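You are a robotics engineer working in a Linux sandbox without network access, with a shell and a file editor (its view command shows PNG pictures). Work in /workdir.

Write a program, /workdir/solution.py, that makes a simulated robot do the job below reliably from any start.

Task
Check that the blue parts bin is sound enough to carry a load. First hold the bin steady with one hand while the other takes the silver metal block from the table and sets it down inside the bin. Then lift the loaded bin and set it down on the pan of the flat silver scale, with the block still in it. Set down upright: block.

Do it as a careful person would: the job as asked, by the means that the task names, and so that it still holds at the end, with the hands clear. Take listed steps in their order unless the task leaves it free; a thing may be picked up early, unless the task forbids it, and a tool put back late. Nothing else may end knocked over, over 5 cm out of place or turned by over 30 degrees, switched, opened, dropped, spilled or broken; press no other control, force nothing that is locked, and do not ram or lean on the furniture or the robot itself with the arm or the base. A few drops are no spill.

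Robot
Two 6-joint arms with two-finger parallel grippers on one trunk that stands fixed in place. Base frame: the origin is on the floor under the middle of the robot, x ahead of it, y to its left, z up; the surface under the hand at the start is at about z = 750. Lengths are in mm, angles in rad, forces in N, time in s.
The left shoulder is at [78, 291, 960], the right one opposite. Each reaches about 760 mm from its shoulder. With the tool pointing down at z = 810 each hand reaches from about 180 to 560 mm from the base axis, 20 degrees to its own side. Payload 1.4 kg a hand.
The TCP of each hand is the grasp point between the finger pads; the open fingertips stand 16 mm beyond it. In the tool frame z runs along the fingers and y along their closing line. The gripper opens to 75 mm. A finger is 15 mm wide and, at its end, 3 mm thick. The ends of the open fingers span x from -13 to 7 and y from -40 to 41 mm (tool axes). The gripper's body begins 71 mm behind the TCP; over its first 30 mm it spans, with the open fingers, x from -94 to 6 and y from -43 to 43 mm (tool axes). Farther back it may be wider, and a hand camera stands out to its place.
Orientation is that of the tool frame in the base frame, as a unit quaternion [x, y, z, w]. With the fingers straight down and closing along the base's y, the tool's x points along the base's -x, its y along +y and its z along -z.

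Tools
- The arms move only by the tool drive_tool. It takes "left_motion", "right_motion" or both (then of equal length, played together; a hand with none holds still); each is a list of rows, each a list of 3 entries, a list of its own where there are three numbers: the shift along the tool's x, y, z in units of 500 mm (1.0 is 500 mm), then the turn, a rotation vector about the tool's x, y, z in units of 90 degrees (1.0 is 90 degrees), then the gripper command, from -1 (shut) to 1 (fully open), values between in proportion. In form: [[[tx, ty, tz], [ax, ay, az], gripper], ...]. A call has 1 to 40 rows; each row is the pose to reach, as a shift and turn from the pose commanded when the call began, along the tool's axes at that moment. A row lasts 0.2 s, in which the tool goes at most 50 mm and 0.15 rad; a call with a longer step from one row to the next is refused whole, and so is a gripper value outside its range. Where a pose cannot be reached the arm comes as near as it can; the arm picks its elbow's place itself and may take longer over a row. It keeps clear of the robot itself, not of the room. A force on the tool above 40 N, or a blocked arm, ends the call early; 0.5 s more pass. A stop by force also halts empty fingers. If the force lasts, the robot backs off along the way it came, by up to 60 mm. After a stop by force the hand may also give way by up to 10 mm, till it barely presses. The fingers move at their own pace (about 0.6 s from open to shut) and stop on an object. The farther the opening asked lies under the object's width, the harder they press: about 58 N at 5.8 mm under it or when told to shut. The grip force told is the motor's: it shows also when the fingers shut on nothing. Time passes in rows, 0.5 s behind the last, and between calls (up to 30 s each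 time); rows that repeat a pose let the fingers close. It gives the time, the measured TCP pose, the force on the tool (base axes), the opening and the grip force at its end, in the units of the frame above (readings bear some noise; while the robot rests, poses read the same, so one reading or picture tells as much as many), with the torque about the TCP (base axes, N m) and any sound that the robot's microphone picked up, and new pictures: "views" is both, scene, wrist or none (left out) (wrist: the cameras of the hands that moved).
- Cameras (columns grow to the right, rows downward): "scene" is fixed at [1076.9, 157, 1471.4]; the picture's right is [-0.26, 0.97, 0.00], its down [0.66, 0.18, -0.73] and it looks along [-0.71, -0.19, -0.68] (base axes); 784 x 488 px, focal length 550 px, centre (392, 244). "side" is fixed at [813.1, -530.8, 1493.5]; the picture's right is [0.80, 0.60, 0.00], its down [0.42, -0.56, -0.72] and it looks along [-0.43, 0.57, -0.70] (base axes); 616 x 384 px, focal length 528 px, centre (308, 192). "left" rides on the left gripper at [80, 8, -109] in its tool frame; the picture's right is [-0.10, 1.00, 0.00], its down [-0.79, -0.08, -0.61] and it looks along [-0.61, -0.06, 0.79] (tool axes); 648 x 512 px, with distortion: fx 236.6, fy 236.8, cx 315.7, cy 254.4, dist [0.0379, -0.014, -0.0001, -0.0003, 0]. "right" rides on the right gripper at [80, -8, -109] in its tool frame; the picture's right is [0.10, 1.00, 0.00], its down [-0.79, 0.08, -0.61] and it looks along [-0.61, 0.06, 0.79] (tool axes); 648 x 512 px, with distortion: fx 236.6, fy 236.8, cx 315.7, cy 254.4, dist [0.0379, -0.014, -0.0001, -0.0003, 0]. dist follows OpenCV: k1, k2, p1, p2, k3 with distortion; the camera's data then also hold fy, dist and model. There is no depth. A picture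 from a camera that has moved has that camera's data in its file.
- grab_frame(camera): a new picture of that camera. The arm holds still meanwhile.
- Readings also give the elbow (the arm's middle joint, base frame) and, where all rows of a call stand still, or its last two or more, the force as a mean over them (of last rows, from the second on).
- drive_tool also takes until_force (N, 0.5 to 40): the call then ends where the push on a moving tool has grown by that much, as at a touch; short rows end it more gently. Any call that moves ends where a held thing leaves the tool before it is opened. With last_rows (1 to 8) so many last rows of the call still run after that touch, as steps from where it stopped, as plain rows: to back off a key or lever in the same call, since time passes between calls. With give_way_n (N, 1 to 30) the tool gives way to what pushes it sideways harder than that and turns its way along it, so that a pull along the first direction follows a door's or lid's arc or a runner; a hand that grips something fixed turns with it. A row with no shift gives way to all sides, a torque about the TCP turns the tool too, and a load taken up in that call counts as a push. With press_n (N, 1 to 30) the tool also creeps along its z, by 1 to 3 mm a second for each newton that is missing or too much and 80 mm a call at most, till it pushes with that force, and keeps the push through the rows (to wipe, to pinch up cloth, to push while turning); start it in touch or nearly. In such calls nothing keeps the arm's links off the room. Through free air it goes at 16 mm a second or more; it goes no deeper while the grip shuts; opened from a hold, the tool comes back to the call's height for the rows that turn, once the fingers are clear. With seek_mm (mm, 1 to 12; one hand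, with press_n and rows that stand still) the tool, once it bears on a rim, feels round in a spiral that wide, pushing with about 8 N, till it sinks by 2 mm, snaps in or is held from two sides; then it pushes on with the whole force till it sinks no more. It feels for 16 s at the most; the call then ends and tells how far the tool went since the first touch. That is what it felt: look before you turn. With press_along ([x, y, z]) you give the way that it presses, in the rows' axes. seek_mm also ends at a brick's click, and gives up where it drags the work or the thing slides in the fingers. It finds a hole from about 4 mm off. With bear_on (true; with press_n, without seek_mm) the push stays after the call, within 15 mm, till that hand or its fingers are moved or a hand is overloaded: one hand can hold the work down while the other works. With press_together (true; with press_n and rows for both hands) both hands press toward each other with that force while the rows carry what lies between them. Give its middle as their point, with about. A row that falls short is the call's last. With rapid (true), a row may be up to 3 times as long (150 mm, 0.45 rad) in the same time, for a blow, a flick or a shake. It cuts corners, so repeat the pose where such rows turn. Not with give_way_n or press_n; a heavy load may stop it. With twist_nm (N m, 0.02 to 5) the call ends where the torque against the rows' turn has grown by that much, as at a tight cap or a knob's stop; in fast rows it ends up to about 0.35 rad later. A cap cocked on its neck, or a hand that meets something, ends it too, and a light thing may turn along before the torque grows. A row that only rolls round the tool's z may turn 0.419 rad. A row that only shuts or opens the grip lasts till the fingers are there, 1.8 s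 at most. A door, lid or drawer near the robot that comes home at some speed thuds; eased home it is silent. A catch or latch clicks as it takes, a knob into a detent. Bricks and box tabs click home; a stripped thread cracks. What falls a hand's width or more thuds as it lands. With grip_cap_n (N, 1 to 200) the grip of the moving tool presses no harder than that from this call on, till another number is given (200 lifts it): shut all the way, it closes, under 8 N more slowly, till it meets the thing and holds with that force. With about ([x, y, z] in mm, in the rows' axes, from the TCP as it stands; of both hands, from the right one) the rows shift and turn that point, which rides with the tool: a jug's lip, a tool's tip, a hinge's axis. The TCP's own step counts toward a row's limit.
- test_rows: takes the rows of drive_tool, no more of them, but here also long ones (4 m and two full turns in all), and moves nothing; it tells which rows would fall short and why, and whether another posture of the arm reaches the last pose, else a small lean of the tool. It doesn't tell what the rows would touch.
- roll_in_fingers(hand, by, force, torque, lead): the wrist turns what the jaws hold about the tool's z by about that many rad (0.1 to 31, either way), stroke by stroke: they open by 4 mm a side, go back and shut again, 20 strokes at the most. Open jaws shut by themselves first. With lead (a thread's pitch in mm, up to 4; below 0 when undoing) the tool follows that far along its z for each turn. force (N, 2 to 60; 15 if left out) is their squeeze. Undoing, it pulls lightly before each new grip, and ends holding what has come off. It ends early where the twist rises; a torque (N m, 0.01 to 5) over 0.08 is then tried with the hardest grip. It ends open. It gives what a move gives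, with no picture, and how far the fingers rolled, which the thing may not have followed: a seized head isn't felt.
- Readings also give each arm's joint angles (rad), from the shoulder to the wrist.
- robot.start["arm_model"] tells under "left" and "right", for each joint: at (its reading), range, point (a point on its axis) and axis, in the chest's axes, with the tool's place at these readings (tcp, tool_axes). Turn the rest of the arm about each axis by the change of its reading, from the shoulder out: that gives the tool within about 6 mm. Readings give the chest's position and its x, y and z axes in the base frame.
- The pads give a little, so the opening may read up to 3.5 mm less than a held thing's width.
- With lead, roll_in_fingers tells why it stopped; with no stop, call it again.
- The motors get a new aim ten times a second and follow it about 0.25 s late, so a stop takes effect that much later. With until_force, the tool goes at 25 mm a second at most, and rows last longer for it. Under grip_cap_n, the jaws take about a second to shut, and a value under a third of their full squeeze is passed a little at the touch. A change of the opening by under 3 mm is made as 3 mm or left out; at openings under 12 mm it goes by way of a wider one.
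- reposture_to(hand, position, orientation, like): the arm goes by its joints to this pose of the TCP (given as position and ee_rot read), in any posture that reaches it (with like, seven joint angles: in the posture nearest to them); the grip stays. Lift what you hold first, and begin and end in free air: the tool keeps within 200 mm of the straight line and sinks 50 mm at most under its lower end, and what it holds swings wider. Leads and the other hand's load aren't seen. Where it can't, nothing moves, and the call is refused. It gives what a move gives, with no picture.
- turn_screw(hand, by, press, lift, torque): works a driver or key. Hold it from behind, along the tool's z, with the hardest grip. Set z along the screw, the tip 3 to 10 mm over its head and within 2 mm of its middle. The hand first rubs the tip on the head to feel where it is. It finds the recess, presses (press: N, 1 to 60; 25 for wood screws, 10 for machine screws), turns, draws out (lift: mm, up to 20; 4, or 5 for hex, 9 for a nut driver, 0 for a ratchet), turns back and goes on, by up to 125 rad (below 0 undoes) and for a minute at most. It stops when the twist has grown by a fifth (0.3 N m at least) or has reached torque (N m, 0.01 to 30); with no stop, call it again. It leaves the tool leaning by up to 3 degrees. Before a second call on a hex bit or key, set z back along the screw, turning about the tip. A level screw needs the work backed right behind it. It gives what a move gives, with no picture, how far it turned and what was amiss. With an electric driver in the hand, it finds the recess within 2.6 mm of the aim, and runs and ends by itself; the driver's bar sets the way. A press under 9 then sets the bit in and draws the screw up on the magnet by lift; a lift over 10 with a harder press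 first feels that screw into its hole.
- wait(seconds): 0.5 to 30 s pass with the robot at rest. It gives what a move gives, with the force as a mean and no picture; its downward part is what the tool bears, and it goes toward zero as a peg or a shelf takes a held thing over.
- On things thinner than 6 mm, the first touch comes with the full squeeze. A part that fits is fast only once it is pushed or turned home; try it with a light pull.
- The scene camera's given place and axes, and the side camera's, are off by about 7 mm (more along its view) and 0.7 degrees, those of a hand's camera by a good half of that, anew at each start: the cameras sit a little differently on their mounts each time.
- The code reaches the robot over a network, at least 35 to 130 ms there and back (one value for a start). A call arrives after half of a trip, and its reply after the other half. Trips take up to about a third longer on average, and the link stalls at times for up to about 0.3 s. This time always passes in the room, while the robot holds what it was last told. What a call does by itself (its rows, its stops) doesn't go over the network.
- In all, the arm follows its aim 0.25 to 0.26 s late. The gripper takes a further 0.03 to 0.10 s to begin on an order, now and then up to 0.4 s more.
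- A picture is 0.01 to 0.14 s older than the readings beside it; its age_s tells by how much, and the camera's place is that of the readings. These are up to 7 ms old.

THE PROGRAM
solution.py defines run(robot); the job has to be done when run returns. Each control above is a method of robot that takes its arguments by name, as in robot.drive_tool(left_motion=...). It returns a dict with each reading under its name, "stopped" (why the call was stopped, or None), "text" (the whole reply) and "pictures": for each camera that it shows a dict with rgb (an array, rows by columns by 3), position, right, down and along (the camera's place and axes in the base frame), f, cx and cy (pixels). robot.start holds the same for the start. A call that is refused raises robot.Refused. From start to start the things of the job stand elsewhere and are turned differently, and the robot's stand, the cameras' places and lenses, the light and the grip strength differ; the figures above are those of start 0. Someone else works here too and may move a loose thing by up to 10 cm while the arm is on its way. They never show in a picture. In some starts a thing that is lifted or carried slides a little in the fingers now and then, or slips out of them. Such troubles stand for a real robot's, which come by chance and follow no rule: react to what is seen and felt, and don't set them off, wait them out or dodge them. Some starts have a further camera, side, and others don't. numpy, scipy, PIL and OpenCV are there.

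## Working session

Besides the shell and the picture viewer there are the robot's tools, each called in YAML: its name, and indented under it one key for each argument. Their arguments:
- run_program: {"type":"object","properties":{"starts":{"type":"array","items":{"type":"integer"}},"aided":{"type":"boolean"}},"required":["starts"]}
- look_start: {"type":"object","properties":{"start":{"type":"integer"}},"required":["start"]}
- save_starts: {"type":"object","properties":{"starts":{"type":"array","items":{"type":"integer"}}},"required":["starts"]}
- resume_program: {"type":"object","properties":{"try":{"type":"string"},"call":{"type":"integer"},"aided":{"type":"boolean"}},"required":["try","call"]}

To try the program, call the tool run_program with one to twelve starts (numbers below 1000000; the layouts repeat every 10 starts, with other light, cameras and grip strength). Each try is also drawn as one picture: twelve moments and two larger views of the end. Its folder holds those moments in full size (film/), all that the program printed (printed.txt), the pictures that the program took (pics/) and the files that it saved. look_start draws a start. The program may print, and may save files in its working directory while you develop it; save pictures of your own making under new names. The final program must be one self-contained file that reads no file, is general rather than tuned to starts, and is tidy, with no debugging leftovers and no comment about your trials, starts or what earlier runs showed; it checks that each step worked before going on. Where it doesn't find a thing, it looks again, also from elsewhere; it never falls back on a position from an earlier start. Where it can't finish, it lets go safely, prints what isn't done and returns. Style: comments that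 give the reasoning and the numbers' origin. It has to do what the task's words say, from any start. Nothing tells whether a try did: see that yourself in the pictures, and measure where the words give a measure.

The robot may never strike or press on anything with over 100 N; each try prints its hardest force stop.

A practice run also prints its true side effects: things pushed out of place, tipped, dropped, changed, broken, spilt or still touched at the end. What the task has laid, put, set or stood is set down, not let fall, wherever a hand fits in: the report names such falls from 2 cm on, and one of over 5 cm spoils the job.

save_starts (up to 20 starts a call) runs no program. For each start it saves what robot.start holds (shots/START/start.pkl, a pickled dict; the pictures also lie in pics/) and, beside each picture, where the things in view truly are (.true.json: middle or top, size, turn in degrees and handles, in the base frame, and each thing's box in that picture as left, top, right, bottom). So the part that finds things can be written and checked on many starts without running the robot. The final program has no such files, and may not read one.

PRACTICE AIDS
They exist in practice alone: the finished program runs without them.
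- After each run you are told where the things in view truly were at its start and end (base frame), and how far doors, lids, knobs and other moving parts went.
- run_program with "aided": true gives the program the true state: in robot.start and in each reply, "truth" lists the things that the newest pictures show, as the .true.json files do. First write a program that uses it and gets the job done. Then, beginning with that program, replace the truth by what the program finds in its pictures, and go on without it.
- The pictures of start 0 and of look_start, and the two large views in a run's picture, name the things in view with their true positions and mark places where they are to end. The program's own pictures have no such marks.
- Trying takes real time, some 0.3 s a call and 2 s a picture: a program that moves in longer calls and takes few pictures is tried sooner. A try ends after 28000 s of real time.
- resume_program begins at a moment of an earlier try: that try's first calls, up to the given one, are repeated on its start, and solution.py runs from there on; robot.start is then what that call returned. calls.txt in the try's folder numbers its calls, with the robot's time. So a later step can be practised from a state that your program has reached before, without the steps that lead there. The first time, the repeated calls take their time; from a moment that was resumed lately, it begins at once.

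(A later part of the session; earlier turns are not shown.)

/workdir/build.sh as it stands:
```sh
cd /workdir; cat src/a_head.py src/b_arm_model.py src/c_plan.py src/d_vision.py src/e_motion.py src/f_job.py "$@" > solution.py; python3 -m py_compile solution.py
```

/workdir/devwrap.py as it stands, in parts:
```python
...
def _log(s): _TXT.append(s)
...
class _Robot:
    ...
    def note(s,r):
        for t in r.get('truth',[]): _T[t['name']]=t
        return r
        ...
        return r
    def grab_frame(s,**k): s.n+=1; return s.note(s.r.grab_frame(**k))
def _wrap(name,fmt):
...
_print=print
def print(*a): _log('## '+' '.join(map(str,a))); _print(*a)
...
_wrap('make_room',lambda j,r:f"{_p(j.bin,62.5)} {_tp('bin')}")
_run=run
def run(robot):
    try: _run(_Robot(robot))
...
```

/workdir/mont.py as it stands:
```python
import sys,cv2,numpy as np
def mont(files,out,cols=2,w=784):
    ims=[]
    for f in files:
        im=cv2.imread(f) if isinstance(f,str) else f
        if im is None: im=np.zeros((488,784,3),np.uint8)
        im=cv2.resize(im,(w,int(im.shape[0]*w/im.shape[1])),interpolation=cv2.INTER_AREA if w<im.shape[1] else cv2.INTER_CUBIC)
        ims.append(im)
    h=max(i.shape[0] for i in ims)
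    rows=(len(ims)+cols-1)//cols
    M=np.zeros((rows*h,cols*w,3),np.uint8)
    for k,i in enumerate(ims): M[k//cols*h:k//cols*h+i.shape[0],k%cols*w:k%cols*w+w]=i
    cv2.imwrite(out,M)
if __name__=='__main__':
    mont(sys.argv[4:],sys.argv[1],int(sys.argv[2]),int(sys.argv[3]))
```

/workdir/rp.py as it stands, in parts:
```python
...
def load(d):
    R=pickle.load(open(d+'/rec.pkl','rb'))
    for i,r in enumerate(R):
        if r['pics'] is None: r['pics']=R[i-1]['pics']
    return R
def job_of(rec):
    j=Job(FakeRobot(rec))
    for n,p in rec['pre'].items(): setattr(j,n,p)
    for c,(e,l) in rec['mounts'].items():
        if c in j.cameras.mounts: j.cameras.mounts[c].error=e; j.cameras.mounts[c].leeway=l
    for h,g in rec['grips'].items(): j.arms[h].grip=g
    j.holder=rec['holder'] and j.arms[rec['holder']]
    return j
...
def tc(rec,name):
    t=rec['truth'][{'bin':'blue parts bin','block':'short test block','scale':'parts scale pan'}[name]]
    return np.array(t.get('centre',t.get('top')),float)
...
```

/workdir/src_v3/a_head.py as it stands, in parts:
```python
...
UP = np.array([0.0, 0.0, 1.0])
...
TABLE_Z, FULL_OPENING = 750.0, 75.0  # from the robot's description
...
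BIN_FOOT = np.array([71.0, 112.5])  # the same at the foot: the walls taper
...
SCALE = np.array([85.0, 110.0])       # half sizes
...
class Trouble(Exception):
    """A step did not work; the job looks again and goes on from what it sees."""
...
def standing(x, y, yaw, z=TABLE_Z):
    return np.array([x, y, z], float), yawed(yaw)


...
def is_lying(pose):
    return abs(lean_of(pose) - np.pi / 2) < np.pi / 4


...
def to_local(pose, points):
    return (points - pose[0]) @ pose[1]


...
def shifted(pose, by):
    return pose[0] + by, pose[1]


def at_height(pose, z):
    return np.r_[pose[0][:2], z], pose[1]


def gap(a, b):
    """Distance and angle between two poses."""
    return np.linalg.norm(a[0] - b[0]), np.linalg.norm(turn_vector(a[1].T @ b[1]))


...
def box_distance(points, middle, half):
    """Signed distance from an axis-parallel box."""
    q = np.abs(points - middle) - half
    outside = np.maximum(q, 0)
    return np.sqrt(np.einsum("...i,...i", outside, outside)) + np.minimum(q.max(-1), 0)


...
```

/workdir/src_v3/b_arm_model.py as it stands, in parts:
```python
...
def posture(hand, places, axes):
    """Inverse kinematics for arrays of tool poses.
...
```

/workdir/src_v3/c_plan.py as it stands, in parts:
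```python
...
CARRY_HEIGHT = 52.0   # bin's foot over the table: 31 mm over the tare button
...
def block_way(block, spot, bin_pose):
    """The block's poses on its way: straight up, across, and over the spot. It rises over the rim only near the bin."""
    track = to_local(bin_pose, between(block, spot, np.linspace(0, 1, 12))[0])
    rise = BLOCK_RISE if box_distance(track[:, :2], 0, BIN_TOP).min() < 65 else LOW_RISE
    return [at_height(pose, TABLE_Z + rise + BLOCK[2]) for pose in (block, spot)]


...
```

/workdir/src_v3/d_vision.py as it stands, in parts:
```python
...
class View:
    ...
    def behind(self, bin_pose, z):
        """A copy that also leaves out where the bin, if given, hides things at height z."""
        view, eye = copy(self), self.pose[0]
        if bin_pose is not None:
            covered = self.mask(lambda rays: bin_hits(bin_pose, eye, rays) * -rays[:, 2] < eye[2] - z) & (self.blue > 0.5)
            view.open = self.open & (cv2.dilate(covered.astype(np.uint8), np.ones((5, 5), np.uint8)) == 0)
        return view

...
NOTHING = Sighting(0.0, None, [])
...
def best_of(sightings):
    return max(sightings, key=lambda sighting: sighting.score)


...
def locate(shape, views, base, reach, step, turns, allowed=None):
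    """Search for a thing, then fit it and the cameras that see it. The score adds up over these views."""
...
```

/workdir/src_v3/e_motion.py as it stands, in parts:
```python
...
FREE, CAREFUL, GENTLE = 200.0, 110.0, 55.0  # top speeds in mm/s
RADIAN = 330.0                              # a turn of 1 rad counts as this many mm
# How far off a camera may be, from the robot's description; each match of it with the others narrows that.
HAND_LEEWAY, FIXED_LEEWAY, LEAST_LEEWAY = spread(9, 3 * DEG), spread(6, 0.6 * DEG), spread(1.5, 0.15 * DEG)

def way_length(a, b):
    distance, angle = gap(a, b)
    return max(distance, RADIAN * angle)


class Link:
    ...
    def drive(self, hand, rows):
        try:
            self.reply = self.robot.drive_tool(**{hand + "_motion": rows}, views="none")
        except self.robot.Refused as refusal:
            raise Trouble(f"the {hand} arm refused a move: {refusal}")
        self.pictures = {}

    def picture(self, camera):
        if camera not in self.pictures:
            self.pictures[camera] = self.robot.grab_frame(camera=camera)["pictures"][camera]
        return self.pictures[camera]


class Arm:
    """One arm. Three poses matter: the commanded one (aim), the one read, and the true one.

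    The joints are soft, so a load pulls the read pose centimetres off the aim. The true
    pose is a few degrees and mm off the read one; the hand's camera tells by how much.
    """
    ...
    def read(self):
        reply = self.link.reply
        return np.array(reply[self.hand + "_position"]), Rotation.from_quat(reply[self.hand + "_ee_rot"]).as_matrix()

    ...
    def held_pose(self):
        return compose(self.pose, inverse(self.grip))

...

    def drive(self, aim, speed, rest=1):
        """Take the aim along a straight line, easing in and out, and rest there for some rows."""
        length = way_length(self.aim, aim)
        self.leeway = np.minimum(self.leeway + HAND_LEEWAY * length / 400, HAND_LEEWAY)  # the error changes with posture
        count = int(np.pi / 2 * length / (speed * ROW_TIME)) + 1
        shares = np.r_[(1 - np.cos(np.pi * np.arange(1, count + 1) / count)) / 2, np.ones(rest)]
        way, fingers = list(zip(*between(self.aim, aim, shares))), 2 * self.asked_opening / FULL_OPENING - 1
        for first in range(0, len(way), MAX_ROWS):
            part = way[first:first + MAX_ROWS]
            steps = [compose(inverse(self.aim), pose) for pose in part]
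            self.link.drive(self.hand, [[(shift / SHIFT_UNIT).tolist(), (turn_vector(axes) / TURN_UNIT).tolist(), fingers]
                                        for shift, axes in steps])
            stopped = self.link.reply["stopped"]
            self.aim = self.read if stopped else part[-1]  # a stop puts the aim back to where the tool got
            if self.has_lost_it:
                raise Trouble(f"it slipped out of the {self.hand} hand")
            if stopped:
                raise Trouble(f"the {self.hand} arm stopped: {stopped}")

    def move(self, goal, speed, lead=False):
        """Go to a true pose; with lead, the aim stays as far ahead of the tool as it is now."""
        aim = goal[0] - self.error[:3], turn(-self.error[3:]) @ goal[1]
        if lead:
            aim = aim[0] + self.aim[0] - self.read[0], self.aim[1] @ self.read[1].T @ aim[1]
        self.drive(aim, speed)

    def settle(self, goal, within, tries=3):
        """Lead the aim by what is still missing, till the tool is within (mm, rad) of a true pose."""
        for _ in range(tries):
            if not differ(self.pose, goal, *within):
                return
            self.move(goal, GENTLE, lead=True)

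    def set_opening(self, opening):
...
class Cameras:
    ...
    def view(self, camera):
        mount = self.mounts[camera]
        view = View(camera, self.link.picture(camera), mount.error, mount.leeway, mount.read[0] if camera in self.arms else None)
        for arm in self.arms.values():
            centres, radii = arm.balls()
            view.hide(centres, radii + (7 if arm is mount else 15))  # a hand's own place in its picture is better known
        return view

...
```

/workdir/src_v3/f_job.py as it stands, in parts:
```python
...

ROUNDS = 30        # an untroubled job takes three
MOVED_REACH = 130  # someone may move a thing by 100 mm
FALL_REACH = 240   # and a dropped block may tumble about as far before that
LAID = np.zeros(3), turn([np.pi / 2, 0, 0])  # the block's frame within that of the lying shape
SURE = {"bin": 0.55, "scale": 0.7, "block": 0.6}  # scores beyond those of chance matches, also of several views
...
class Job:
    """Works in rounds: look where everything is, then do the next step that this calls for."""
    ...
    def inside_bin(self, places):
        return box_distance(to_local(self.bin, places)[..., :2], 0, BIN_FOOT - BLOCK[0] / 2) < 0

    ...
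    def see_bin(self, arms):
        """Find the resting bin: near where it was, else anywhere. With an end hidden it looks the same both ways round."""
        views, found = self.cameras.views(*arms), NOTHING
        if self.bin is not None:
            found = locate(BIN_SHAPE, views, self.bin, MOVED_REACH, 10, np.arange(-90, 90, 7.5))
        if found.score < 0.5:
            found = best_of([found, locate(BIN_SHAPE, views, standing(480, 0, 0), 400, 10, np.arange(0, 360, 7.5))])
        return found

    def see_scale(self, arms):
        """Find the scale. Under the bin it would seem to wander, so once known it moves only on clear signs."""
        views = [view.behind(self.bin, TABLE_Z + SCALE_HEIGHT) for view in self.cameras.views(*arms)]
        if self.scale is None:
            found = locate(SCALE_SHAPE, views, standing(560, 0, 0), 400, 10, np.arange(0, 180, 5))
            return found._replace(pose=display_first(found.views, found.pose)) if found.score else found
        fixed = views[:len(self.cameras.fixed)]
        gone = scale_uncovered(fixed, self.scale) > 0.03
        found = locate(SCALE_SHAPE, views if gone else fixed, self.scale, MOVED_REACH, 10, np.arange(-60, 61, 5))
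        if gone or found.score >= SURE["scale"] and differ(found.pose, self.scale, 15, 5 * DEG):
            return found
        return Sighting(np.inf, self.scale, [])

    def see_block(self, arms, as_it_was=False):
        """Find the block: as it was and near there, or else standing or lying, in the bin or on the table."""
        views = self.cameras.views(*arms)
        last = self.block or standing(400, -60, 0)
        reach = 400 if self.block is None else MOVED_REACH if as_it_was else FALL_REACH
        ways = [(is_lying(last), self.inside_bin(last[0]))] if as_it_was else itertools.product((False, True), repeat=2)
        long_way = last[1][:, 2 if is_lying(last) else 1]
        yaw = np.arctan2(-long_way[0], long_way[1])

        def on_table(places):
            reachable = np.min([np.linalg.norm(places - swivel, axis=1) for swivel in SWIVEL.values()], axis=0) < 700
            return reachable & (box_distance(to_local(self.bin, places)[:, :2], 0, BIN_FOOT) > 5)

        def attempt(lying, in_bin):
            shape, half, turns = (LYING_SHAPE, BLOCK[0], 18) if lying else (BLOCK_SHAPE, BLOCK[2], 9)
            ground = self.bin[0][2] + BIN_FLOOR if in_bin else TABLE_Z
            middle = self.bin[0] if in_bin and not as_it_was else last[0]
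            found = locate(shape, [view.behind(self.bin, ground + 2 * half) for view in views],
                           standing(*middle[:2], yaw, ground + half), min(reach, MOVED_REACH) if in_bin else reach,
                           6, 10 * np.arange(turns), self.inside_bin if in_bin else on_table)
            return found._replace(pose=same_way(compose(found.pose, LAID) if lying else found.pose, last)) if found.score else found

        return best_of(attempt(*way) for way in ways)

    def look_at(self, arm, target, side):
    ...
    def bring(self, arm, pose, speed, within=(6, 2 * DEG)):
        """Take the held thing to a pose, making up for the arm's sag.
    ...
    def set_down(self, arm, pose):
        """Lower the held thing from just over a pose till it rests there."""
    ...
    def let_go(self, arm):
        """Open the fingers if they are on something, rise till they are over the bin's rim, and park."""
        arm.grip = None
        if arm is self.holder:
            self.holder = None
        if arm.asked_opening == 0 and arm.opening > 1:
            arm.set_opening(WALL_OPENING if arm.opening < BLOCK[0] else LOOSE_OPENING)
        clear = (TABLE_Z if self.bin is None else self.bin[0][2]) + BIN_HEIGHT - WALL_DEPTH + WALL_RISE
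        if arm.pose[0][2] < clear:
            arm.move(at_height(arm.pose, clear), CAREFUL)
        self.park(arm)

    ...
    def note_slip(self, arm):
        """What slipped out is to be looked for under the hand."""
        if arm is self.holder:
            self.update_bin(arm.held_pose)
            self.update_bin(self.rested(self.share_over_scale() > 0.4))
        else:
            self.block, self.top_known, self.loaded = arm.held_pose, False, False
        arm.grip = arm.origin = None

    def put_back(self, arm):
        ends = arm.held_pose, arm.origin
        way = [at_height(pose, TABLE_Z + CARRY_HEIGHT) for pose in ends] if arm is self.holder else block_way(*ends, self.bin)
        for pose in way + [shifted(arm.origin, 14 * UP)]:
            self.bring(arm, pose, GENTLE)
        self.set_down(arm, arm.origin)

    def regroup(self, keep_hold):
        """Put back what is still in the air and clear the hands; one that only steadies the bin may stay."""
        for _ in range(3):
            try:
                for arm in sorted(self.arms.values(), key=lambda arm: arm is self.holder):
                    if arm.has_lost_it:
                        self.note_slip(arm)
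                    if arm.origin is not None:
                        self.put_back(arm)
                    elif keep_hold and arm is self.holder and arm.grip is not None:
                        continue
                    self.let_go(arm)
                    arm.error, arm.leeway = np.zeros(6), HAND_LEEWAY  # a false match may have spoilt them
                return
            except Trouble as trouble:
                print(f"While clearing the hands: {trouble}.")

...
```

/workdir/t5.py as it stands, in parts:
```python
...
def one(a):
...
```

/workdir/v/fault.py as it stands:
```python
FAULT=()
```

```bash
cd /workdir && python3 - <<'EOF'
import re
def sub(f,a,b):
    s=open(f).read(); assert s.count(a)==1,(f,a,s.count(a)); open(f,'w').write(s.replace(a,b))
E,J='src/e_motion.py','src/f_job.py'
sub(E,'''RADIAN = 330.0                              # a turn of 1 rad counts as this many mm
''','''RADIAN = 330.0                              # a turn of 1 rad counts as this many mm
HANGING_LAG, MOST_LAG = 45.0, 125.0         # with the bin off the ground the tool hangs 50 to 95 mm from its aim
''')
sub(E,'''        self.pictures = {}

    def picture''','''        self.pictures = {}

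    def reposture(self, hand, pose):
        """Command a pose outright, in the arm's present posture. Tells whether the robot agreed."""
        try:
            self.reply = self.robot.reposture_to(hand=hand, position=pose[0].tolist(), like=self.reply[hand + "_joint angles"],
                                                 orientation=Rotation.from_matrix(pose[1]).as_quat().tolist())
        except self.robot.Refused:
            return False
        self.pictures = {}
        return True

    def picture''')
sub(E,'''    def drive(self, aim, speed, rest=1):''','''    def arrive(self, aim):
        """Note the aim that a move ended with, and raise what went wrong in it."""
        stopped, self.aim = self.link.reply["stopped"], aim
        if stopped:  # that puts the aim to where the tool was then, which is not told; so it is set anew
            self.aim = self.read
            self.link.reposture(self.hand, self.aim)
        if self.has_lost_it:
            raise Trouble(f"it slipped out of the {self.hand} hand")
        if stopped:
            raise Trouble(f"the {self.hand} arm stopped: {stopped}")

    def drive(self, aim, speed, rest=1):''')
sub(E,'''            stopped = self.link.reply["stopped"]
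            self.aim = self.read if stopped else part[-1]  # a stop puts the aim back to where the tool got
            if self.has_lost_it:
                raise Trouble(f"it slipped out of the {self.hand} hand")
            if stopped:
                raise Trouble(f"the {self.hand} arm stopped: {stopped}")
''','''            self.arrive(part[-1])
''')
sub(E,'''        if lead:
            aim = aim[0] + self.aim[0] - self.read[0], self.aim[1] @ self.read[1].T @ aim[1]
        self.drive(aim, speed)
''','''        if lead:
            lag = gap(self.aim, self.read)[0]
            if lag > MOST_LAG:
                raise Trouble(f"something holds the {self.hand} hand back")
            aim = aim[0] + self.aim[0] - self.read[0], self.aim[1] @ self.read[1].T @ aim[1]
            # drive_tool may take the sag under the bin for a blocked arm, and then lets it drop by 45 mm.
            # So short steps of a hanging load go by the joints, with the check above in place of that one.
            if lag > HANGING_LAG and way_length(self.aim, aim) < 60 and self.link.reposture(self.hand, aim):
                return self.arrive(aim)
        self.drive(aim, speed)
''')
sub(J,'''ROUNDS = 30        # an untroubled job takes three''','''ROUNDS = 24        # an untroubled job takes three''')
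sub(J,'''        """Find the block: as it was and near there, or else standing or lying, in the bin or on the table."""
        views = self.cameras.views(*arms)
        last = self.block or standing(400, -60, 0)
        reach = 400 if self.block is None else MOVED_REACH if as_it_was else FALL_REACH
        ways = [(is_lying(last), self.inside_bin(last[0]))] if as_it_was else itertools.product((False, True), repeat=2)
        long_way''','''        """Find the block near where it was: as it was, or else standing or lying, in the bin or on the table.

        Failing that it is sought all over the table, but standing only: many a bright edge passes for a lying block.
        """
        views = self.cameras.views(*arms)
        last = self.block or standing(*TABLE_MIDDLE, 0)
        long_way''')
sub(J,'''            return reachable & (box_distance(to_local(self.bin, places)[:, :2], 0, BIN_FOOT) > 5)

        def attempt(lying, in_bin):''','''            gaps = [box_distance(to_local(pose, places)[:, :2], 0, half) for pose, half in ((self.bin, BIN_FOOT), (self.scale, SCALE))]
            return reachable & (np.min(gaps, axis=0) > 5)

        def attempt(lying, in_bin, middle, reach):''')
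sub(J,'''            middle = self.bin[0] if in_bin and not as_it_was else last[0]
            found = locate(shape, [view.behind(self.bin, ground + 2 * half) for view in views],
                           standing(*middle[:2], yaw, ground + half), min(reach, MOVED_REACH) if in_bin else reach,
                           6, 10 * np.arange(turns), self.inside_bin if in_bin else on_table)
''','''            found = locate(shape, [view.behind(self.bin, ground + 2 * half) for view in views],
                           standing(*middle[:2], yaw, ground + half), reach, 6, 10 * np.arange(turns),
                           self.inside_bin if in_bin else on_table)
''')
sub(J,'''        return best_of(attempt(*way) for way in ways)
''','''        if as_it_was:
            return attempt(is_lying(last), self.inside_bin(last[0]), last[0], MOVED_REACH)
        found, regions = NOTHING, ((False, last[0], FALL_REACH), (True, self.bin[0], BIN_FOOT[1]))
        if self.block is not None:
            found = best_of(attempt(lying, *region) for lying in (False, True) for region in regions)
        return found if found.score >= SURE["block"] else best_of([found, attempt(False, False, TABLE_MIDDLE, TABLE_REACH)])
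''')
sub(J,'''LAID = np''','''TABLE_MIDDLE, TABLE_REACH = (460, -30), 430  # this square takes in all that the arms can work at
LAID = np''')
sub(J,'''standing(480, 0, 0), 400, 10''','''standing(*TABLE_MIDDLE, 0), TABLE_REACH, 10''')
sub(J,'''standing(560, 0, 0), 400, 10''','''standing(*TABLE_MIDDLE, 0), TABLE_REACH, 10''')
sub(J,'''        arm.grip = None
        if arm is self.holder:
            self.holder = None''','''        arm.grip = arm.origin = None
        if arm is self.holder:
            self.holder = None''')
sub(J,'''    def put_back(self, arm):
        ends = arm.held_pose, arm.origin
        way = [at_height(pose, TABLE_Z + CARRY_HEIGHT) for pose in ends] if arm is self.holder else block_way(*ends, self.bin)
        for pose in way + [shifted(arm.origin, 14 * UP)]:
            self.bring(arm, pose, GENTLE)
        self.set_down(arm, arm.origin)

    def regroup(self, keep_hold):
        """Put back what is still in the air and clear the hands; one that only steadies the bin may stay."""
        for _ in range(3):
''','''    def put_back(self, arm, right_here):
        """Set the held thing down where it was taken from, or right under where it is."""
        ends = arm.held_pose, arm.origin
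        way = [at_height(pose, TABLE_Z + CARRY_HEIGHT) for pose in ends] if arm is self.holder else block_way(*ends, self.bin)
        spot = arm.origin
        if right_here or gap(*way)[0] < 30:
            way, spot = [], (np.r_[way[0][0][:2], spot[0][2]], spot[1])
        for pose in way:
            self.bring(arm, pose, GENTLE)
        if arm.held_pose[0][2] > spot[0][2] + 14:
            self.bring(arm, shifted(spot, 14 * UP), GENTLE)
        self.set_down(arm, spot)

    def regroup(self, keep_hold):
        """Put back what is still in the air and clear the hands; one that only steadies the bin may stay."""
        for attempt in range(5):
''')
sub(J,'''                        self.put_back(arm)
''','''                        self.put_back(arm, right_here=attempt > 1)
''')
sub(J,'''            except Trouble as trouble:
                print(f"Trouble: {trouble}.")''','''            except Exception as trouble:  # a computation that fails on some picture must not leave things in the air either
                print(f"Trouble: {trouble}.")''')
# dev wrapper
D='devwrap.py'
sub(D,'''    def grab_frame(s,**k)''','''    def reposture_to(s,**k):
        h=k['hand']
        try: r=s.note(s.r.reposture_to(**k))
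        except s.Refused as e: s.n+=1; _log('  REFUSED '+str(e)); raise
        s.n+=1; _AIM[s.n]=np.array(k['position']),Rotation.from_quat(k['orientation']).as_matrix()
        _TR.append((s.n,h,0,{q:v for q,v in r.items() if q.startswith(h) or q=='time_s'},_J[0].arms[h].error))
        if r['stopped']: _log('  STOP(rep) '+str(r['stopped']))
        snd=[l for l in r['text'].split('\\n') if 'sound' in l or 'heard' in l or 'thud' in l]
        if snd: _log('  SND '+str(snd))
        return r
    def grab_frame(s,**k)''')
sub(D,'''_run=run
''','''_step=Job.step
def _st(self):
    try: return _step(self)
    except Trouble: raise
    except Exception: _log('BUG '+traceback.format_exc()); _print('BUG'); raise
Job.step=_st
_run=run
''')
EOF
cat t5.py; export OMP_NUM_THREADS=1 OPENBLAS_NUM_THREADS=1; sh build.sh; cat rp.py | head -40
```

```text
from rp import *
from dev import poses,truth,start
from multiprocessing import Pool
cv2.setNumThreads(1)
def err(P,Q,per): return (999,0) if P is None else (np.linalg.norm((P[0]-Q[0])[:2]), (np.degrees(yaw_of(P)-yaw_of(Q))+per/2)%per-per/2)
class Rb:
    def __init__(s,r): s.start=r
def one(a):
    s,side=a; r=start(s); B,K,S=poses(truth(s)); has='side' in r['pictures']
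    if not side: r['pictures'].pop('side',None)
    j=Job(Rb(r)); t=time.time(); o=[]
    for n,T,per in(('bin',B,360),('scale',S,360),('block',K,90)):
        f=getattr(j,'see_'+n)(j.free_arms)
        if f.score: setattr(j,n,j.cameras.adopt(f))
        o.append((*err(f.pose,T,per),f.score,''.join(v.camera[:2]+' ' for v in f.views)+('LYING' if f.score and not is_upright(f.pose) else '')))
    return s,o,time.time()-t,has
if __name__=='__main__':
  for side in (False,True):
    R=Pool(2).map(one,[(s,side) for s in range(40)])
    print('side',side,'time',np.mean([r[2] for r in R]),'starts without side',[r[0] for r in R if not r[3]])
    for k,n in enumerate(('bin','scale','block')):
        print(n,'score min/10/50',np.percentile([r[1][k][2] for r in R],[0,10,50]).round(2).tolist(),'err 50/90',np.percentile([r[1][k][0] for r in R],[50,90]),np.percentile([abs(r[1][k][1]) for r in R],[50,90]))
        for s,o,t,_ in R:
            if o[k][0]>20 or abs(o[k][1])>5 or o[k][2]<SURE[n] or 'LY' in o[k][3]: print('  ',s,np.round(o[k][:2]),round(o[k][2],2),o[k][3])
# offline replay helpers
import time,sys,pickle,glob
exec(''.join(open(f'/workdir/src/{n}.py').read() for n in('a_head','b_arm_model','c_plan','d_vision','e_motion','f_job')))
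from mont import mont
np.set_printoptions(precision=1,suppress=True,linewidth=200)
class FakeRobot:
    def __init__(s,rec):
        s.pics={c:{**p,'rgb':cv2.imdecode(p['rgb'],1)} for c,p in rec['pics'].items()}
        s.start={**rec['reply'],'pictures':s.pics}
    def grab_frame(s,camera): raise KeyError(camera)
def load(d):
    R=pickle.load(open(d+'/rec.pkl','rb'))
    for i,r in enumerate(R):
        if r['pics'] is None: r['pics']=R[i-1]['pics']
    return R
def job_of(rec):
    j=Job(FakeRobot(rec))
    for n,p in rec['pre'].items(): setattr(j,n,p)
    for c,(e,l) in rec['mounts'].items():
        if c in j.cameras.mounts: j.cameras.mounts[c].error=e; j.cameras.mounts[c].leeway=l
    for h,g in rec['grips'].items(): j.arms[h].grip=g
    j.holder=rec['holder'] and j.arms[rec['holder']]
    return j
def view(j,c):
    v=j.cameras.view(c); v.rgb=j.link.pictures[c]['rgb']; return v
def draw(v,things,zoom=1,crop=None,shade=True):
    im=np.ascontiguousarray(v.rgb[...,::-1]).copy()
    if shade: im[~v.open]=im[~v.open]*[1,.6,1]
    im=cv2.resize(im,None,fx=zoom,fy=zoom,interpolation=cv2.INTER_CUBIC)
    for shape,pose in things:
        l,a,f,w=find_edges(v,shape,pose,3)
        for q,ww in zip(v.project(to_world(pose,l)),w):
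            cv2.circle(im,tuple(np.round((q+.5)*zoom-.5).astype(int).tolist()),1,(0,255,0) if ww>.5 else (0,0,255),-1)
    if crop is not None:
        c=np.clip(v.project(crop[0]),crop[1],v.size-crop[1]); a=((c-crop[1])*zoom).astype(int); n=int(2*crop[1]*zoom)
        im=im[a[1]:a[1]+n,a[0]:a[0]+n]
    return im
def tc(rec,name):
    t=rec['truth'][{'bin':'blue parts bin','block':'short test block','scale':'parts scale pan'}[name]]
    return np.array(t.get('centre',t.get('top')),float)
```

```bash
cd /workdir && export OMP_NUM_THREADS=1 OPENBLAS_NUM_THREADS=1; cat > t26.py <<'EOF'
from rp import *
from multiprocessing import Pool
cv2.setNumThreads(1)
def one(d):
    out=[]
    try: R=load(d)
    except Exception as e: return d,out
    for r in R:
        if r['name']!='see_block' or r['kw'].get('as_it_was') or r['pre']['block'] is None: continue
        j=job_of(r); t=tc(r,'block')
        if not j.inside_bin(t): continue
        j.block=None
        try: f=j.see_block([j.arms[h] for h in r['args'][0]])
        except KeyError: continue
        out.append((r['n'],round(f.score,2),f.score and f.pose[0].round().tolist(),[v.camera for v in f.views]))
        if len(out)>=3: break
    return d,out
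if __name__=='__main__':
    for d,o in Pool(2).map(one,sorted(glob.glob('runs/007_*')+glob.glob('runs/010_*'))): print(d[5:],len(o),[x for x in o if x[1]>0])
EOF
timeout 500 python3 t26.py
```

```text
007_start11 2 []
007_start12 2 [(87, np.float64(0.42), [629.0, 220.0, 788.0], ['right'])]
007_start13 2 []
007_start14 2 []
007_start15 0 []
007_start16 2 []
007_start18 2 [(39, np.float64(0.47), [596.0, -105.0, 787.0], ['right'])]
007_start19 3 [(150, np.float64(0.63), [670.0, -363.0, 788.0], ['left'])]
007_start20 2 []
007_start7 0 []
010_start13 0 []
010_start15 3 []
010_start16 3 []
010_start21 3 []
010_start24 3 [(34, np.float64(0.44), [661.0, -83.0, 788.0], ['right']), (43, np.float64(0.49), [437.0, -231.0, 788.0], ['left']), (47, np.float64(0.45), [656.0, -75.0, 788.0], ['right'])]
010_start29 3 []
010_start30 3 [(42, np.float64(0.44), [449.0, -207.0, 788.0], ['left'])]
010_start32 3 [(90, np.float64(0.44), [522.0, -162.0, 788.0], ['left']), (103, np.float64(0.45), [530.0, -175.0, 788.0], ['left'])]
010_start38 3 [(40, np.float64(0.5), [595.0, -96.0, 787.0], ['right']), (98, np.float64(0.43), [605.0, -425.0, 787.0], ['left'])]
010_start7 2 [(69, np.float64(0.5), [408.0, 263.0, 788.0], ['right']), (120, np.float64(0.5), [429.0, 257.0, 787.0], ['right'])]
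```

```bash
cd /workdir && export OMP_NUM_THREADS=1 OPENBLAS_NUM_THREADS=1; timeout 570 python3 t5.py
```

```text
side False time 3.2447689294815065 starts without side []
bin score min/10/50 [0.97, 1.06, 1.37] err 50/90 [ 7.5 12.9] [0.5 1. ]
scale score min/10/50 [0.58, 0.89, 1.23] err 50/90 [ 7.7 12.6] [0.3 0.7]
   32 [3. 1.] 0.58 sc 
   38 [ 8. -2.] 0.63 le 
block score min/10/50 [0.44, 1.03, 1.37] err 50/90 [ 6.3 11.1] [0.8 1.9]
   13 [13.  1.] 0.44 le 
side True time 4.301068961620331 starts without side []
bin score min/10/50 [1.02, 1.65, 1.94] err 50/90 [5.8 8.6] [0.4 0.8]
scale score min/10/50 [1.16, 1.43, 1.83] err 50/90 [5.8 8.9] [0.2 0.4]
block score min/10/50 [0.86, 1.42, 1.7] err 50/90 [4.8 7.9] [0.5 1.4]
```

```bash
cd /workdir && python3 - <<'EOF'
def sub(f,a,b):
    s=open(f).read(); assert s.count(a)==1,(f,a,s.count(a)); open(f,'w').write(s.replace(a,b))
J='src/f_job.py'
sub(J,'''        return found if found.score >= SURE["block"] else best_of([found, attempt(False, False, TABLE_MIDDLE, TABLE_REACH)])
''','''        if found.score >= SURE["block"]:
            return found
        far = attempt(False, False, TABLE_MIDDLE, TABLE_REACH)
        return best_of([found, far._replace(score=far.score - 0.15)])  # so wide a search has better chance matches
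''')
EOF
echo "FAULT=('noside',)" > v/fault.py; sh build.sh devwrap.py v/fault.py
```

```text
(no output)
```

run_program:
  starts: [13,15,32,24,30]
  aided: true

```text
start 13: the program ran to its end; ended at 140 s after 101 calls; force stops 0; side effects: none; picture: runs/017_start13/film.png
truly, at the start (base frame, mm): blue parts bin middle [413.0, -61.0, 812.0], turned -160.0 degrees; short test block middle [228.0, -272.0, 787.0], turned 118.0 degrees; cover bin top [413.0, -61.0, 754.0], turned -160.0 degrees; parts scale pan top [677.0, 72.0, 768.0], turned -135.0 degrees; down button middle [538.0, -364.0, 798.0], slid to -0.0 (shut 0.0, open 3.0); usb stick middle [316.0, -411.0, 754.0], turned -65.0 degrees; probe button middle [517.0, -390.0, 798.0], slid to -0.0 (shut 0.0, open 3.0); speed dial middle [488.0, -421.0, 804.0], turned to 70.0 degrees (shut 0.0, open 70.0); power switch middle [573.0, -335.0, 798.0], turned to 20.0 degrees (shut 0.0, open 20.0); up button middle [560.0, -382.0, 798.0], slid to -0.0 (shut 0.0, open 3.0); cycle button middle [539.0, -408.0, 798.0], slid to -0.0 (shut 0.0, open 3.0); jog box middle [558.0, -401.0, 773.0], turned -129.0 degrees; emergency stop middle [534.0, -458.0, 815.0], slid to 0.0 (shut 0.0, open 7.0); parts scale tare button middle [565.0, 107.0, 769.0], slid to -0.0 (shut 0.0, open 2.0)
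truly, at the end (base frame, mm): blue parts bin middle [688.0, 85.0, 830.0], turned -163.0 degrees; short test block middle [698.0, 50.0, 809.0], turned -162.0 degrees; cover bin top [688.0, 85.0, 772.0], turned -163.0 degrees; parts scale pan top [677.0, 72.0, 768.0], turned -135.0 degrees; usb stick middle [316.0, -411.0, 754.0], turned -65.0 degrees; speed dial middle [488.0, -421.0, 804.0], turned to 70.0 degrees (shut 0.0, open 70.0); probe button middle [517.0, -390.0, 798.0], slid to -0.0 (shut 0.0, open 3.0); down button middle [538.0, -364.0, 798.0], slid to -0.0 (shut 0.0, open 3.0); cycle button middle [539.0, -408.0, 798.0], slid to -0.0 (shut 0.0, open 3.0); emergency stop middle [534.0, -458.0, 815.0], slid to 0.0 (shut 0.0, open 7.0); up button middle [560.0, -382.0, 798.0], slid to -0.0 (shut 0.0, open 3.0); power switch middle [573.0, -335.0, 798.0], turned to 20.0 degrees (shut 0.0, open 20.0); jog box middle [558.0, -401.0, 773.0], turned -129.0 degrees; parts scale tare button middle [565.0, 107.0, 769.0], slid to -0.0 (shut 0.0, open 2.0)
truly, parts that move: down button slides from 0 (shut) to 3 (open) mm: -0 at the start, -0 to -0 on the way, -0 at the end; probe button slides from 0 (shut) to 3 (open) mm: -0 at the start, -0 to -0 on the way, -0 at the end; speed dial turns from 0 (shut) to 70 (open) degrees: 70 at the start, 70 to 70 on the way, 70 at the end; power switch turns from 0 (shut) to 20 (open) degrees: 20 at the start, 20 to 20 on the way, 20 at the end; up button slides from 0 (shut) to 3 (open) mm: -0 at the start, -0 to -0 on the way, -0 at the end; cycle button slides from 0 (shut) to 3 (open) mm: -0 at the start, -0 to -0 on the way, -0 at the end; emergency stop slides from 0 (shut) to 7 (open) mm: 0 at the start, 0 to 0 on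 the way, 0 at the end; parts scale tare button slides from 0 (shut) to 2 (open) mm: -0 at the start, -0 to -0 on the way, -0 at the end
Done: the bin stands on the scale's pan with the block upright in it.

start 15: the program ran to its end; ended at 120 s after 100 calls; force stops 0; side effects: none; picture: runs/017_start15/film.png
truly, at the start (base frame, mm): blue parts bin middle [438.0, -13.0, 812.0], turned -115.0 degrees; short test block middle [259.0, -96.0, 787.0], turned -86.0 degrees; cover bin top [438.0, -13.0, 754.0], turned -115.0 degrees; parts scale pan top [677.0, 143.0, 768.0], turned -135.0 degrees; usb stick middle [316.0, -340.0, 754.0], turned -65.0 degrees; parts scale tare button middle [565.0, 177.0, 769.0], slid to -0.0 (shut 0.0, open 2.0); down button middle [538.0, -293.0, 798.0], slid to -0.0 (shut 0.0, open 3.0); probe button middle [517.0, -319.0, 798.0], slid to -0.0 (shut 0.0, open 3.0); speed dial middle [488.0, -350.0, 804.0], turned to 70.0 degrees (shut 0.0, open 70.0); power switch middle [573.0, -264.0, 798.0], turned to 20.0 degrees (shut 0.0, open 20.0); up button middle [560.0, -312.0, 798.0], slid to -0.0 (shut 0.0, open 3.0); cycle button middle [539.0, -337.0, 798.0], slid to -0.0 (shut 0.0, open 3.0); jog box middle [558.0, -330.0, 773.0], turned -129.0 degrees; emergency stop middle [534.0, -387.0, 815.0], slid to 0.0 (shut 0.0, open 7.0); parts scale middle [665.0, 156.0, 759.0], turned -135.0 degrees
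truly, at the end (base frame, mm): blue parts bin middle [675.0, 132.0, 830.0], turned -46.0 degrees; short test block middle [719.0, 155.0, 809.0], turned -48.0 degrees; cover bin top [675.0, 132.0, 772.0], turned -46.0 degrees; parts scale pan top [677.0, 143.0, 768.0], turned -135.0 degrees; usb stick middle [316.0, -340.0, 754.0], turned -65.0 degrees; speed dial middle [488.0, -350.0, 804.0], turned to 70.0 degrees (shut 0.0, open 70.0); probe button middle [517.0, -319.0, 798.0], slid to -0.0 (shut 0.0, open 3.0); emergency stop middle [534.0, -387.0, 815.0], slid to 0.0 (shut 0.0, open 7.0); down button middle [538.0, -293.0, 798.0], slid to -0.0 (shut 0.0, open 3.0); cycle button middle [539.0, -337.0, 798.0], slid to -0.0 (shut 0.0, open 3.0); up button middle [560.0, -312.0, 798.0], slid to -0.0 (shut 0.0, open 3.0); jog box middle [558.0, -330.0, 773.0], turned -129.0 degrees; power switch middle [573.0, -264.0, 798.0], turned to 20.0 degrees (shut 0.0, open 20.0); parts scale tare button middle [565.0, 177.0, 769.0], slid to -0.0 (shut 0.0, open 2.0); parts scale middle [665.0, 156.0, 759.0], turned -135.0 degrees
truly, parts that move: parts scale tare button slides from 0 (shut) to 2 (open) mm: -0 at the start, -0 to -0 on the way, -0 at the end; down button slides from 0 (shut) to 3 (open) mm: -0 at the start, -0 to -0 on the way, -0 at the end; probe button slides from 0 (shut) to 3 (open) mm: -0 at the start, -0 to -0 on the way, -0 at the end; speed dial turns from 0 (shut) to 70 (open) degrees: 70 at the start, 70 to 70 on the way, 70 at the end; power switch turns from 0 (shut) to 20 (open) degrees: 20 at the start, 20 to 20 on the way, 20 at the end; up button slides from 0 (shut) to 3 (open) mm: -0 at the start, -0 to -0 on the way, -0 at the end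; cycle button slides from 0 (shut) to 3 (open) mm: -0 at the start, -0 to -0 on the way, -0 at the end; emergency stop slides from 0 (shut) to 7 (open) mm: 0 at the start, 0 to 0 on the way, 0 at the end
Done: the bin stands on the scale's pan with the block upright in it.

start 32: the program ran to its end; ended at 238 s after 152 calls; force stops 0; side effects: none; picture: runs/017_start32/film.png
truly, at the start (base frame, mm): blue parts bin middle [557.0, -27.0, 812.0], turned 28.0 degrees; short test block middle [474.0, -175.0, 787.0], turned -11.0 degrees; cover bin top [557.0, -27.0, 754.0], turned 28.0 degrees; parts scale pan top [713.0, 107.0, 768.0], turned -135.0 degrees; parts scale tare button middle [600.0, 142.0, 769.0], slid to -0.0 (shut 0.0, open 2.0); usb stick middle [352.0, -375.0, 754.0], turned -65.0 degrees; speed dial middle [523.0, -385.0, 804.0], turned to 70.0 degrees (shut 0.0, open 70.0); probe button middle [552.0, -354.0, 798.0], slid to -0.0 (shut 0.0, open 3.0); down button middle [573.0, -329.0, 798.0], slid to -0.0 (shut 0.0, open 3.0); power switch middle [608.0, -300.0, 798.0], turned to 20.0 degrees (shut 0.0, open 20.0); cycle button middle [575.0, -373.0, 798.0], slid to -0.0 (shut 0.0, open 3.0); up button middle [595.0, -347.0, 798.0], slid to -0.0 (shut 0.0, open 3.0); jog box middle [593.0, -366.0, 773.0], turned -129.0 degrees; parts scale middle [700.0, 120.0, 759.0], turned -135.0 degrees; emergency stop middle [569.0, -423.0, 815.0], slid to 0.0 (shut 0.0, open 7.0)
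truly, at the end (base frame, mm): blue parts bin middle [730.0, 127.0, 830.0], turned 31.0 degrees; short test block middle [759.0, 79.0, 809.0], turned 27.0 degrees; cover bin top [730.0, 127.0, 772.0], turned 31.0 degrees; parts scale pan top [713.0, 107.0, 768.0], turned -135.0 degrees; usb stick middle [352.0, -375.0, 754.0], turned -65.0 degrees; speed dial middle [523.0, -385.0, 804.0], turned to 70.0 degrees (shut 0.0, open 70.0); probe button middle [552.0, -354.0, 798.0], slid to -0.0 (shut 0.0, open 3.0); down button middle [573.0, -329.0, 798.0], slid to -0.0 (shut 0.0, open 3.0); emergency stop middle [569.0, -423.0, 815.0], slid to 0.0 (shut 0.0, open 7.0); cycle button middle [575.0, -373.0, 798.0], slid to -0.0 (shut 0.0, open 3.0); up button middle [595.0, -347.0, 798.0], slid to -0.0 (shut 0.0, open 3.0); power switch middle [608.0, -300.0, 798.0], turned to 20.0 degrees (shut 0.0, open 20.0); jog box middle [593.0, -366.0, 773.0], turned -129.0 degrees; parts scale tare button middle [600.0, 142.0, 769.0], slid to -0.0 (shut 0.0, open 2.0)
truly, parts that move: parts scale tare button slides from 0 (shut) to 2 (open) mm: -0 at the start, -0 to -0 on the way, -0 at the end; speed dial turns from 0 (shut) to 70 (open) degrees: 70 at the start, 70 to 70 on the way, 70 at the end; probe button slides from 0 (shut) to 3 (open) mm: -0 at the start, -0 to -0 on the way, -0 at the end; down button slides from 0 (shut) to 3 (open) mm: -0 at the start, -0 to -0 on the way, -0 at the end; power switch turns from 0 (shut) to 20 (open) degrees: 20 at the start, 20 to 20 on the way, 20 at the end; cycle button slides from 0 (shut) to 3 (open) mm: -0 at the start, -0 to -0 on the way, -0 at the end; up button slides from 0 (shut) to 3 (open) mm: -0 at the start, -0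 to -0 on the way, -0 at the end; emergency stop slides from 0 (shut) to 7 (open) mm: 0 at the start, 0 to 0 on the way, 0 at the end
Trouble: the left hand does not see the bin.
Trouble: it slipped out of the left hand.
Done: the bin stands on the scale's pan with the block upright in it.

start 24: the program ran to its end; ended at 112 s after 96 calls; force stops 0; side effects: none; picture: runs/017_start24/film.png
truly, at the start (base frame, mm): blue parts bin middle [491.0, -57.0, 812.0], turned 77.0 degrees; short test block middle [359.0, -187.0, 787.0], turned -56.0 degrees; cover bin top [491.0, -57.0, 754.0], turned 77.0 degrees; parts scale pan top [677.0, 143.0, 768.0], turned -135.0 degrees; parts scale tare button middle [565.0, 177.0, 769.0], slid to -0.0 (shut 0.0, open 2.0); usb stick middle [316.0, -340.0, 754.0], turned -65.0 degrees; speed dial middle [488.0, -350.0, 804.0], turned to 70.0 degrees (shut 0.0, open 70.0); probe button middle [517.0, -319.0, 798.0], slid to -0.0 (shut 0.0, open 3.0); down button middle [538.0, -293.0, 798.0], slid to -0.0 (shut 0.0, open 3.0); power switch middle [573.0, -264.0, 798.0], turned to 20.0 degrees (shut 0.0, open 20.0); cycle button middle [539.0, -337.0, 798.0], slid to -0.0 (shut 0.0, open 3.0); up button middle [560.0, -312.0, 798.0], slid to -0.0 (shut 0.0, open 3.0); emergency stop middle [534.0, -387.0, 815.0], slid to 0.0 (shut 0.0, open 7.0); jog box middle [558.0, -330.0, 773.0], turned -129.0 degrees; parts scale middle [665.0, 156.0, 759.0], turned -135.0 degrees
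truly, at the end (base frame, mm): blue parts bin middle [673.0, 139.0, 830.0], turned 134.0 degrees; short test block middle [701.0, 174.0, 809.0], turned 29.0 degrees; cover bin top [673.0, 139.0, 772.0], turned 134.0 degrees; parts scale pan top [677.0, 143.0, 768.0], turned -135.0 degrees; usb stick middle [316.0, -340.0, 754.0], turned -65.0 degrees; speed dial middle [488.0, -350.0, 804.0], turned to 70.0 degrees (shut 0.0, open 70.0); probe button middle [517.0, -319.0, 798.0], slid to -0.0 (shut 0.0, open 3.0); emergency stop middle [534.0, -387.0, 815.0], slid to 0.0 (shut 0.0, open 7.0); down button middle [538.0, -293.0, 798.0], slid to -0.0 (shut 0.0, open 3.0); cycle button middle [539.0, -337.0, 798.0], slid to -0.0 (shut 0.0, open 3.0); up button middle [560.0, -312.0, 798.0], slid to -0.0 (shut 0.0, open 3.0); jog box middle [558.0, -330.0, 773.0], turned -129.0 degrees; power switch middle [573.0, -264.0, 798.0], turned to 20.0 degrees (shut 0.0, open 20.0); parts scale tare button middle [565.0, 177.0, 769.0], slid to -0.0 (shut 0.0, open 2.0); parts scale middle [665.0, 156.0, 759.0], turned -135.0 degrees
truly, parts that move: parts scale tare button slides from 0 (shut) to 2 (open) mm: -0 at the start, -0 to -0 on the way, -0 at the end; speed dial turns from 0 (shut) to 70 (open) degrees: 70 at the start, 70 to 70 on the way, 70 at the end; probe button slides from 0 (shut) to 3 (open) mm: -0 at the start, -0 to -0 on the way, -0 at the end; down button slides from 0 (shut) to 3 (open) mm: -0 at the start, -0 to -0 on the way, -0 at the end; power switch turns from 0 (shut) to 20 (open) degrees: 20 at the start, 20 to 20 on the way, 20 at the end; cycle button slides from 0 (shut) to 3 (open) mm: -0 at the start, -0 to -0 on the way, -0 at the end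; up button slides from 0 (shut) to 3 (open) mm: -0 at the start, -0 to -0 on the way, -0 at the end; emergency stop slides from 0 (shut) to 7 (open) mm: 0 at the start, 0 to 0 on the way, 0 at the end
Done: the bin stands on the scale's pan with the block upright in it.

start 30: the program ran to its end; ended at 112 s after 101 calls; force stops 0; side effects: none; picture: runs/017_start30/film.png
truly, at the start (base frame, mm): blue parts bin middle [491.0, -40.0, 812.0], turned -103.0 degrees; short test block middle [273.0, -115.0, 787.0], turned 56.0 degrees; cover bin top [491.0, -40.0, 754.0], turned -103.0 degrees; parts scale pan top [677.0, 143.0, 768.0], turned -135.0 degrees; usb stick middle [316.0, -340.0, 754.0], turned -65.0 degrees; parts scale tare button middle [565.0, 177.0, 769.0], slid to -0.0 (shut 0.0, open 2.0); speed dial middle [488.0, -350.0, 804.0], turned to 70.0 degrees (shut 0.0, open 70.0); probe button middle [517.0, -319.0, 798.0], slid to -0.0 (shut 0.0, open 3.0); down button middle [538.0, -293.0, 798.0], slid to -0.0 (shut 0.0, open 3.0); power switch middle [573.0, -264.0, 798.0], turned to 20.0 degrees (shut 0.0, open 20.0); cycle button middle [539.0, -337.0, 798.0], slid to -0.0 (shut 0.0, open 3.0); up button middle [560.0, -312.0, 798.0], slid to -0.0 (shut 0.0, open 3.0); jog box middle [558.0, -330.0, 773.0], turned -129.0 degrees; emergency stop middle [534.0, -387.0, 815.0], slid to 0.0 (shut 0.0, open 7.0); parts scale middle [665.0, 156.0, 759.0], turned -135.0 degrees
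truly, at the end (base frame, mm): blue parts bin middle [676.0, 143.0, 830.0], turned -40.0 degrees; short test block middle [697.0, 185.0, 809.0], turned 124.0 degrees; cover bin top [676.0, 143.0, 772.0], turned -40.0 degrees; parts scale pan top [677.0, 143.0, 768.0], turned -135.0 degrees; usb stick middle [316.0, -340.0, 754.0], turned -65.0 degrees; speed dial middle [488.0, -350.0, 804.0], turned to 70.0 degrees (shut 0.0, open 70.0); probe button middle [517.0, -319.0, 798.0], slid to -0.0 (shut 0.0, open 3.0); emergency stop middle [534.0, -387.0, 815.0], slid to 0.0 (shut 0.0, open 7.0); down button middle [538.0, -293.0, 798.0], slid to -0.0 (shut 0.0, open 3.0); cycle button middle [539.0, -337.0, 798.0], slid to -0.0 (shut 0.0, open 3.0); up button middle [560.0, -312.0, 798.0], slid to -0.0 (shut 0.0, open 3.0); jog box middle [558.0, -330.0, 773.0], turned -129.0 degrees; power switch middle [573.0, -264.0, 798.0], turned to 20.0 degrees (shut 0.0, open 20.0); parts scale tare button middle [565.0, 177.0, 769.0], slid to -0.0 (shut 0.0, open 2.0); parts scale middle [665.0, 156.0, 759.0], turned -135.0 degrees
truly, parts that move: parts scale tare button slides from 0 (shut) to 2 (open) mm: -0 at the start, -0 to -0 on the way, -0 at the end; speed dial turns from 0 (shut) to 70 (open) degrees: 70 at the start, 70 to 70 on the way, 70 at the end; probe button slides from 0 (shut) to 3 (open) mm: -0 at the start, -0 to -0 on the way, -0 at the end; down button slides from 0 (shut) to 3 (open) mm: -0 at the start, -0 to -0 on the way, -0 at the end; power switch turns from 0 (shut) to 20 (open) degrees: 20 at the start, 20 to 20 on the way, 20 at the end; cycle button slides from 0 (shut) to 3 (open) mm: -0 at the start, -0 to -0 on the way, -0 at the end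; up button slides from 0 (shut) to 3 (open) mm: -0 at the start, -0 to -0 on the way, -0 at the end; emergency stop slides from 0 (shut) to 7 (open) mm: 0 at the start, 0 to 0 on the way, 0 at the end
Done: the bin stands on the scale's pan with the block upright in it.
```

```bash
cd /workdir && export OMP_NUM_THREADS=1 OPENBLAS_NUM_THREADS=1; grep -n "STOP\|SND\|REFUSED\|^##\|BUG" -B1 runs/017_start*/log.txt | cut -c1-230; for s in 24 30; do echo "--- 010 $s"; grep -n "STOP\|SND" -B2 runs/010_start$s/log.txt | cut -c1-200; done
```

```text
runs/017_start13/log.txt-38-101 140s see_block 0.66 (697 61 810 y109 t0) [698 50 809 y-162 t0] sc
runs/017_start13/log.txt:39:## Done: the bin stands on the scale's pan with the block upright in it.
--
runs/017_start15/log.txt-33-99 115s see_block 0.70 (720 149 810 y44 t0) [719 155 809 y-48 t0] sc le[-2,9,-6,-3,3,1]
runs/017_start15/log.txt:34:## Done: the bin stands on the scale's pan with the block upright in it.
--
runs/017_start24/log.txt-32-96 112s see_block 0.86 (709 172 809 y120 t0) [701 174 809 y29 t0] sc ri[3,-12,10,-2,-5,1]
runs/017_start24/log.txt:33:## Done: the bin stands on the scale's pan with the block upright in it.
--
runs/017_start30/log.txt-32-101 112s see_block 0.78 (690 188 809 y35 t0) [697 185 809 y124 t0] sc
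runs/017_start30/log.txt:33:## Done: the bin stands on the scale's pan with the block upright in it.
--
runs/017_start32/log.txt-9-20 44s see_bin 0.87 (554 -25 812 y28 t0) [557 -27 812 y28 t0] sc
runs/017_start32/log.txt:10:## Trouble: the left hand does not see the bin.
--
runs/017_start32/log.txt-30-72 116s see_scale inf (714 107 768 y-135 t0) [713 107 768 y-135 t0] 
runs/017_start32/log.txt:31:  STOP(rep) stopped (left hand): the held thing left the tool; the commanded pose is now the measured one
runs/017_start32/log.txt:32:  SND ['heard: click']
runs/017_start32/log.txt:33:## Trouble: it slipped out of the left hand.
--
runs/017_start32/log.txt-62-151 230s see_block 0.73 (756 84 809 y28 t0) [759 79 809 y27 t0] sc le[-1,16,-3,1,0,-1]
runs/017_start32/log.txt:63:## Done: the bin stands on the scale's pan with the block upright in it.
--- 010 24
15-34 56s see_scale inf (680 140 768 y-135 t0) [677 143 768 y-135 t0] 
16-34 56s see_block 0.68 (543 -63 791 y61 t0) [534 -62 792 y-28 t0] sc
17:  STOP stopped in row 6 (left hand): the held thing left the tool; the commanded pose is now the measured one
--- 010 30
15-32 54s see_scale inf (669 147 768 y-135 t0) [677 143 768 y-135 t0] 
16-32 54s see_block 0.63 (526 -41 791 y-28 t0) [533 -46 792 y60 t0] sc
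17:  STOP stopped in row 3 (left hand): the held thing left the tool; the commanded pose is now the measured one
```

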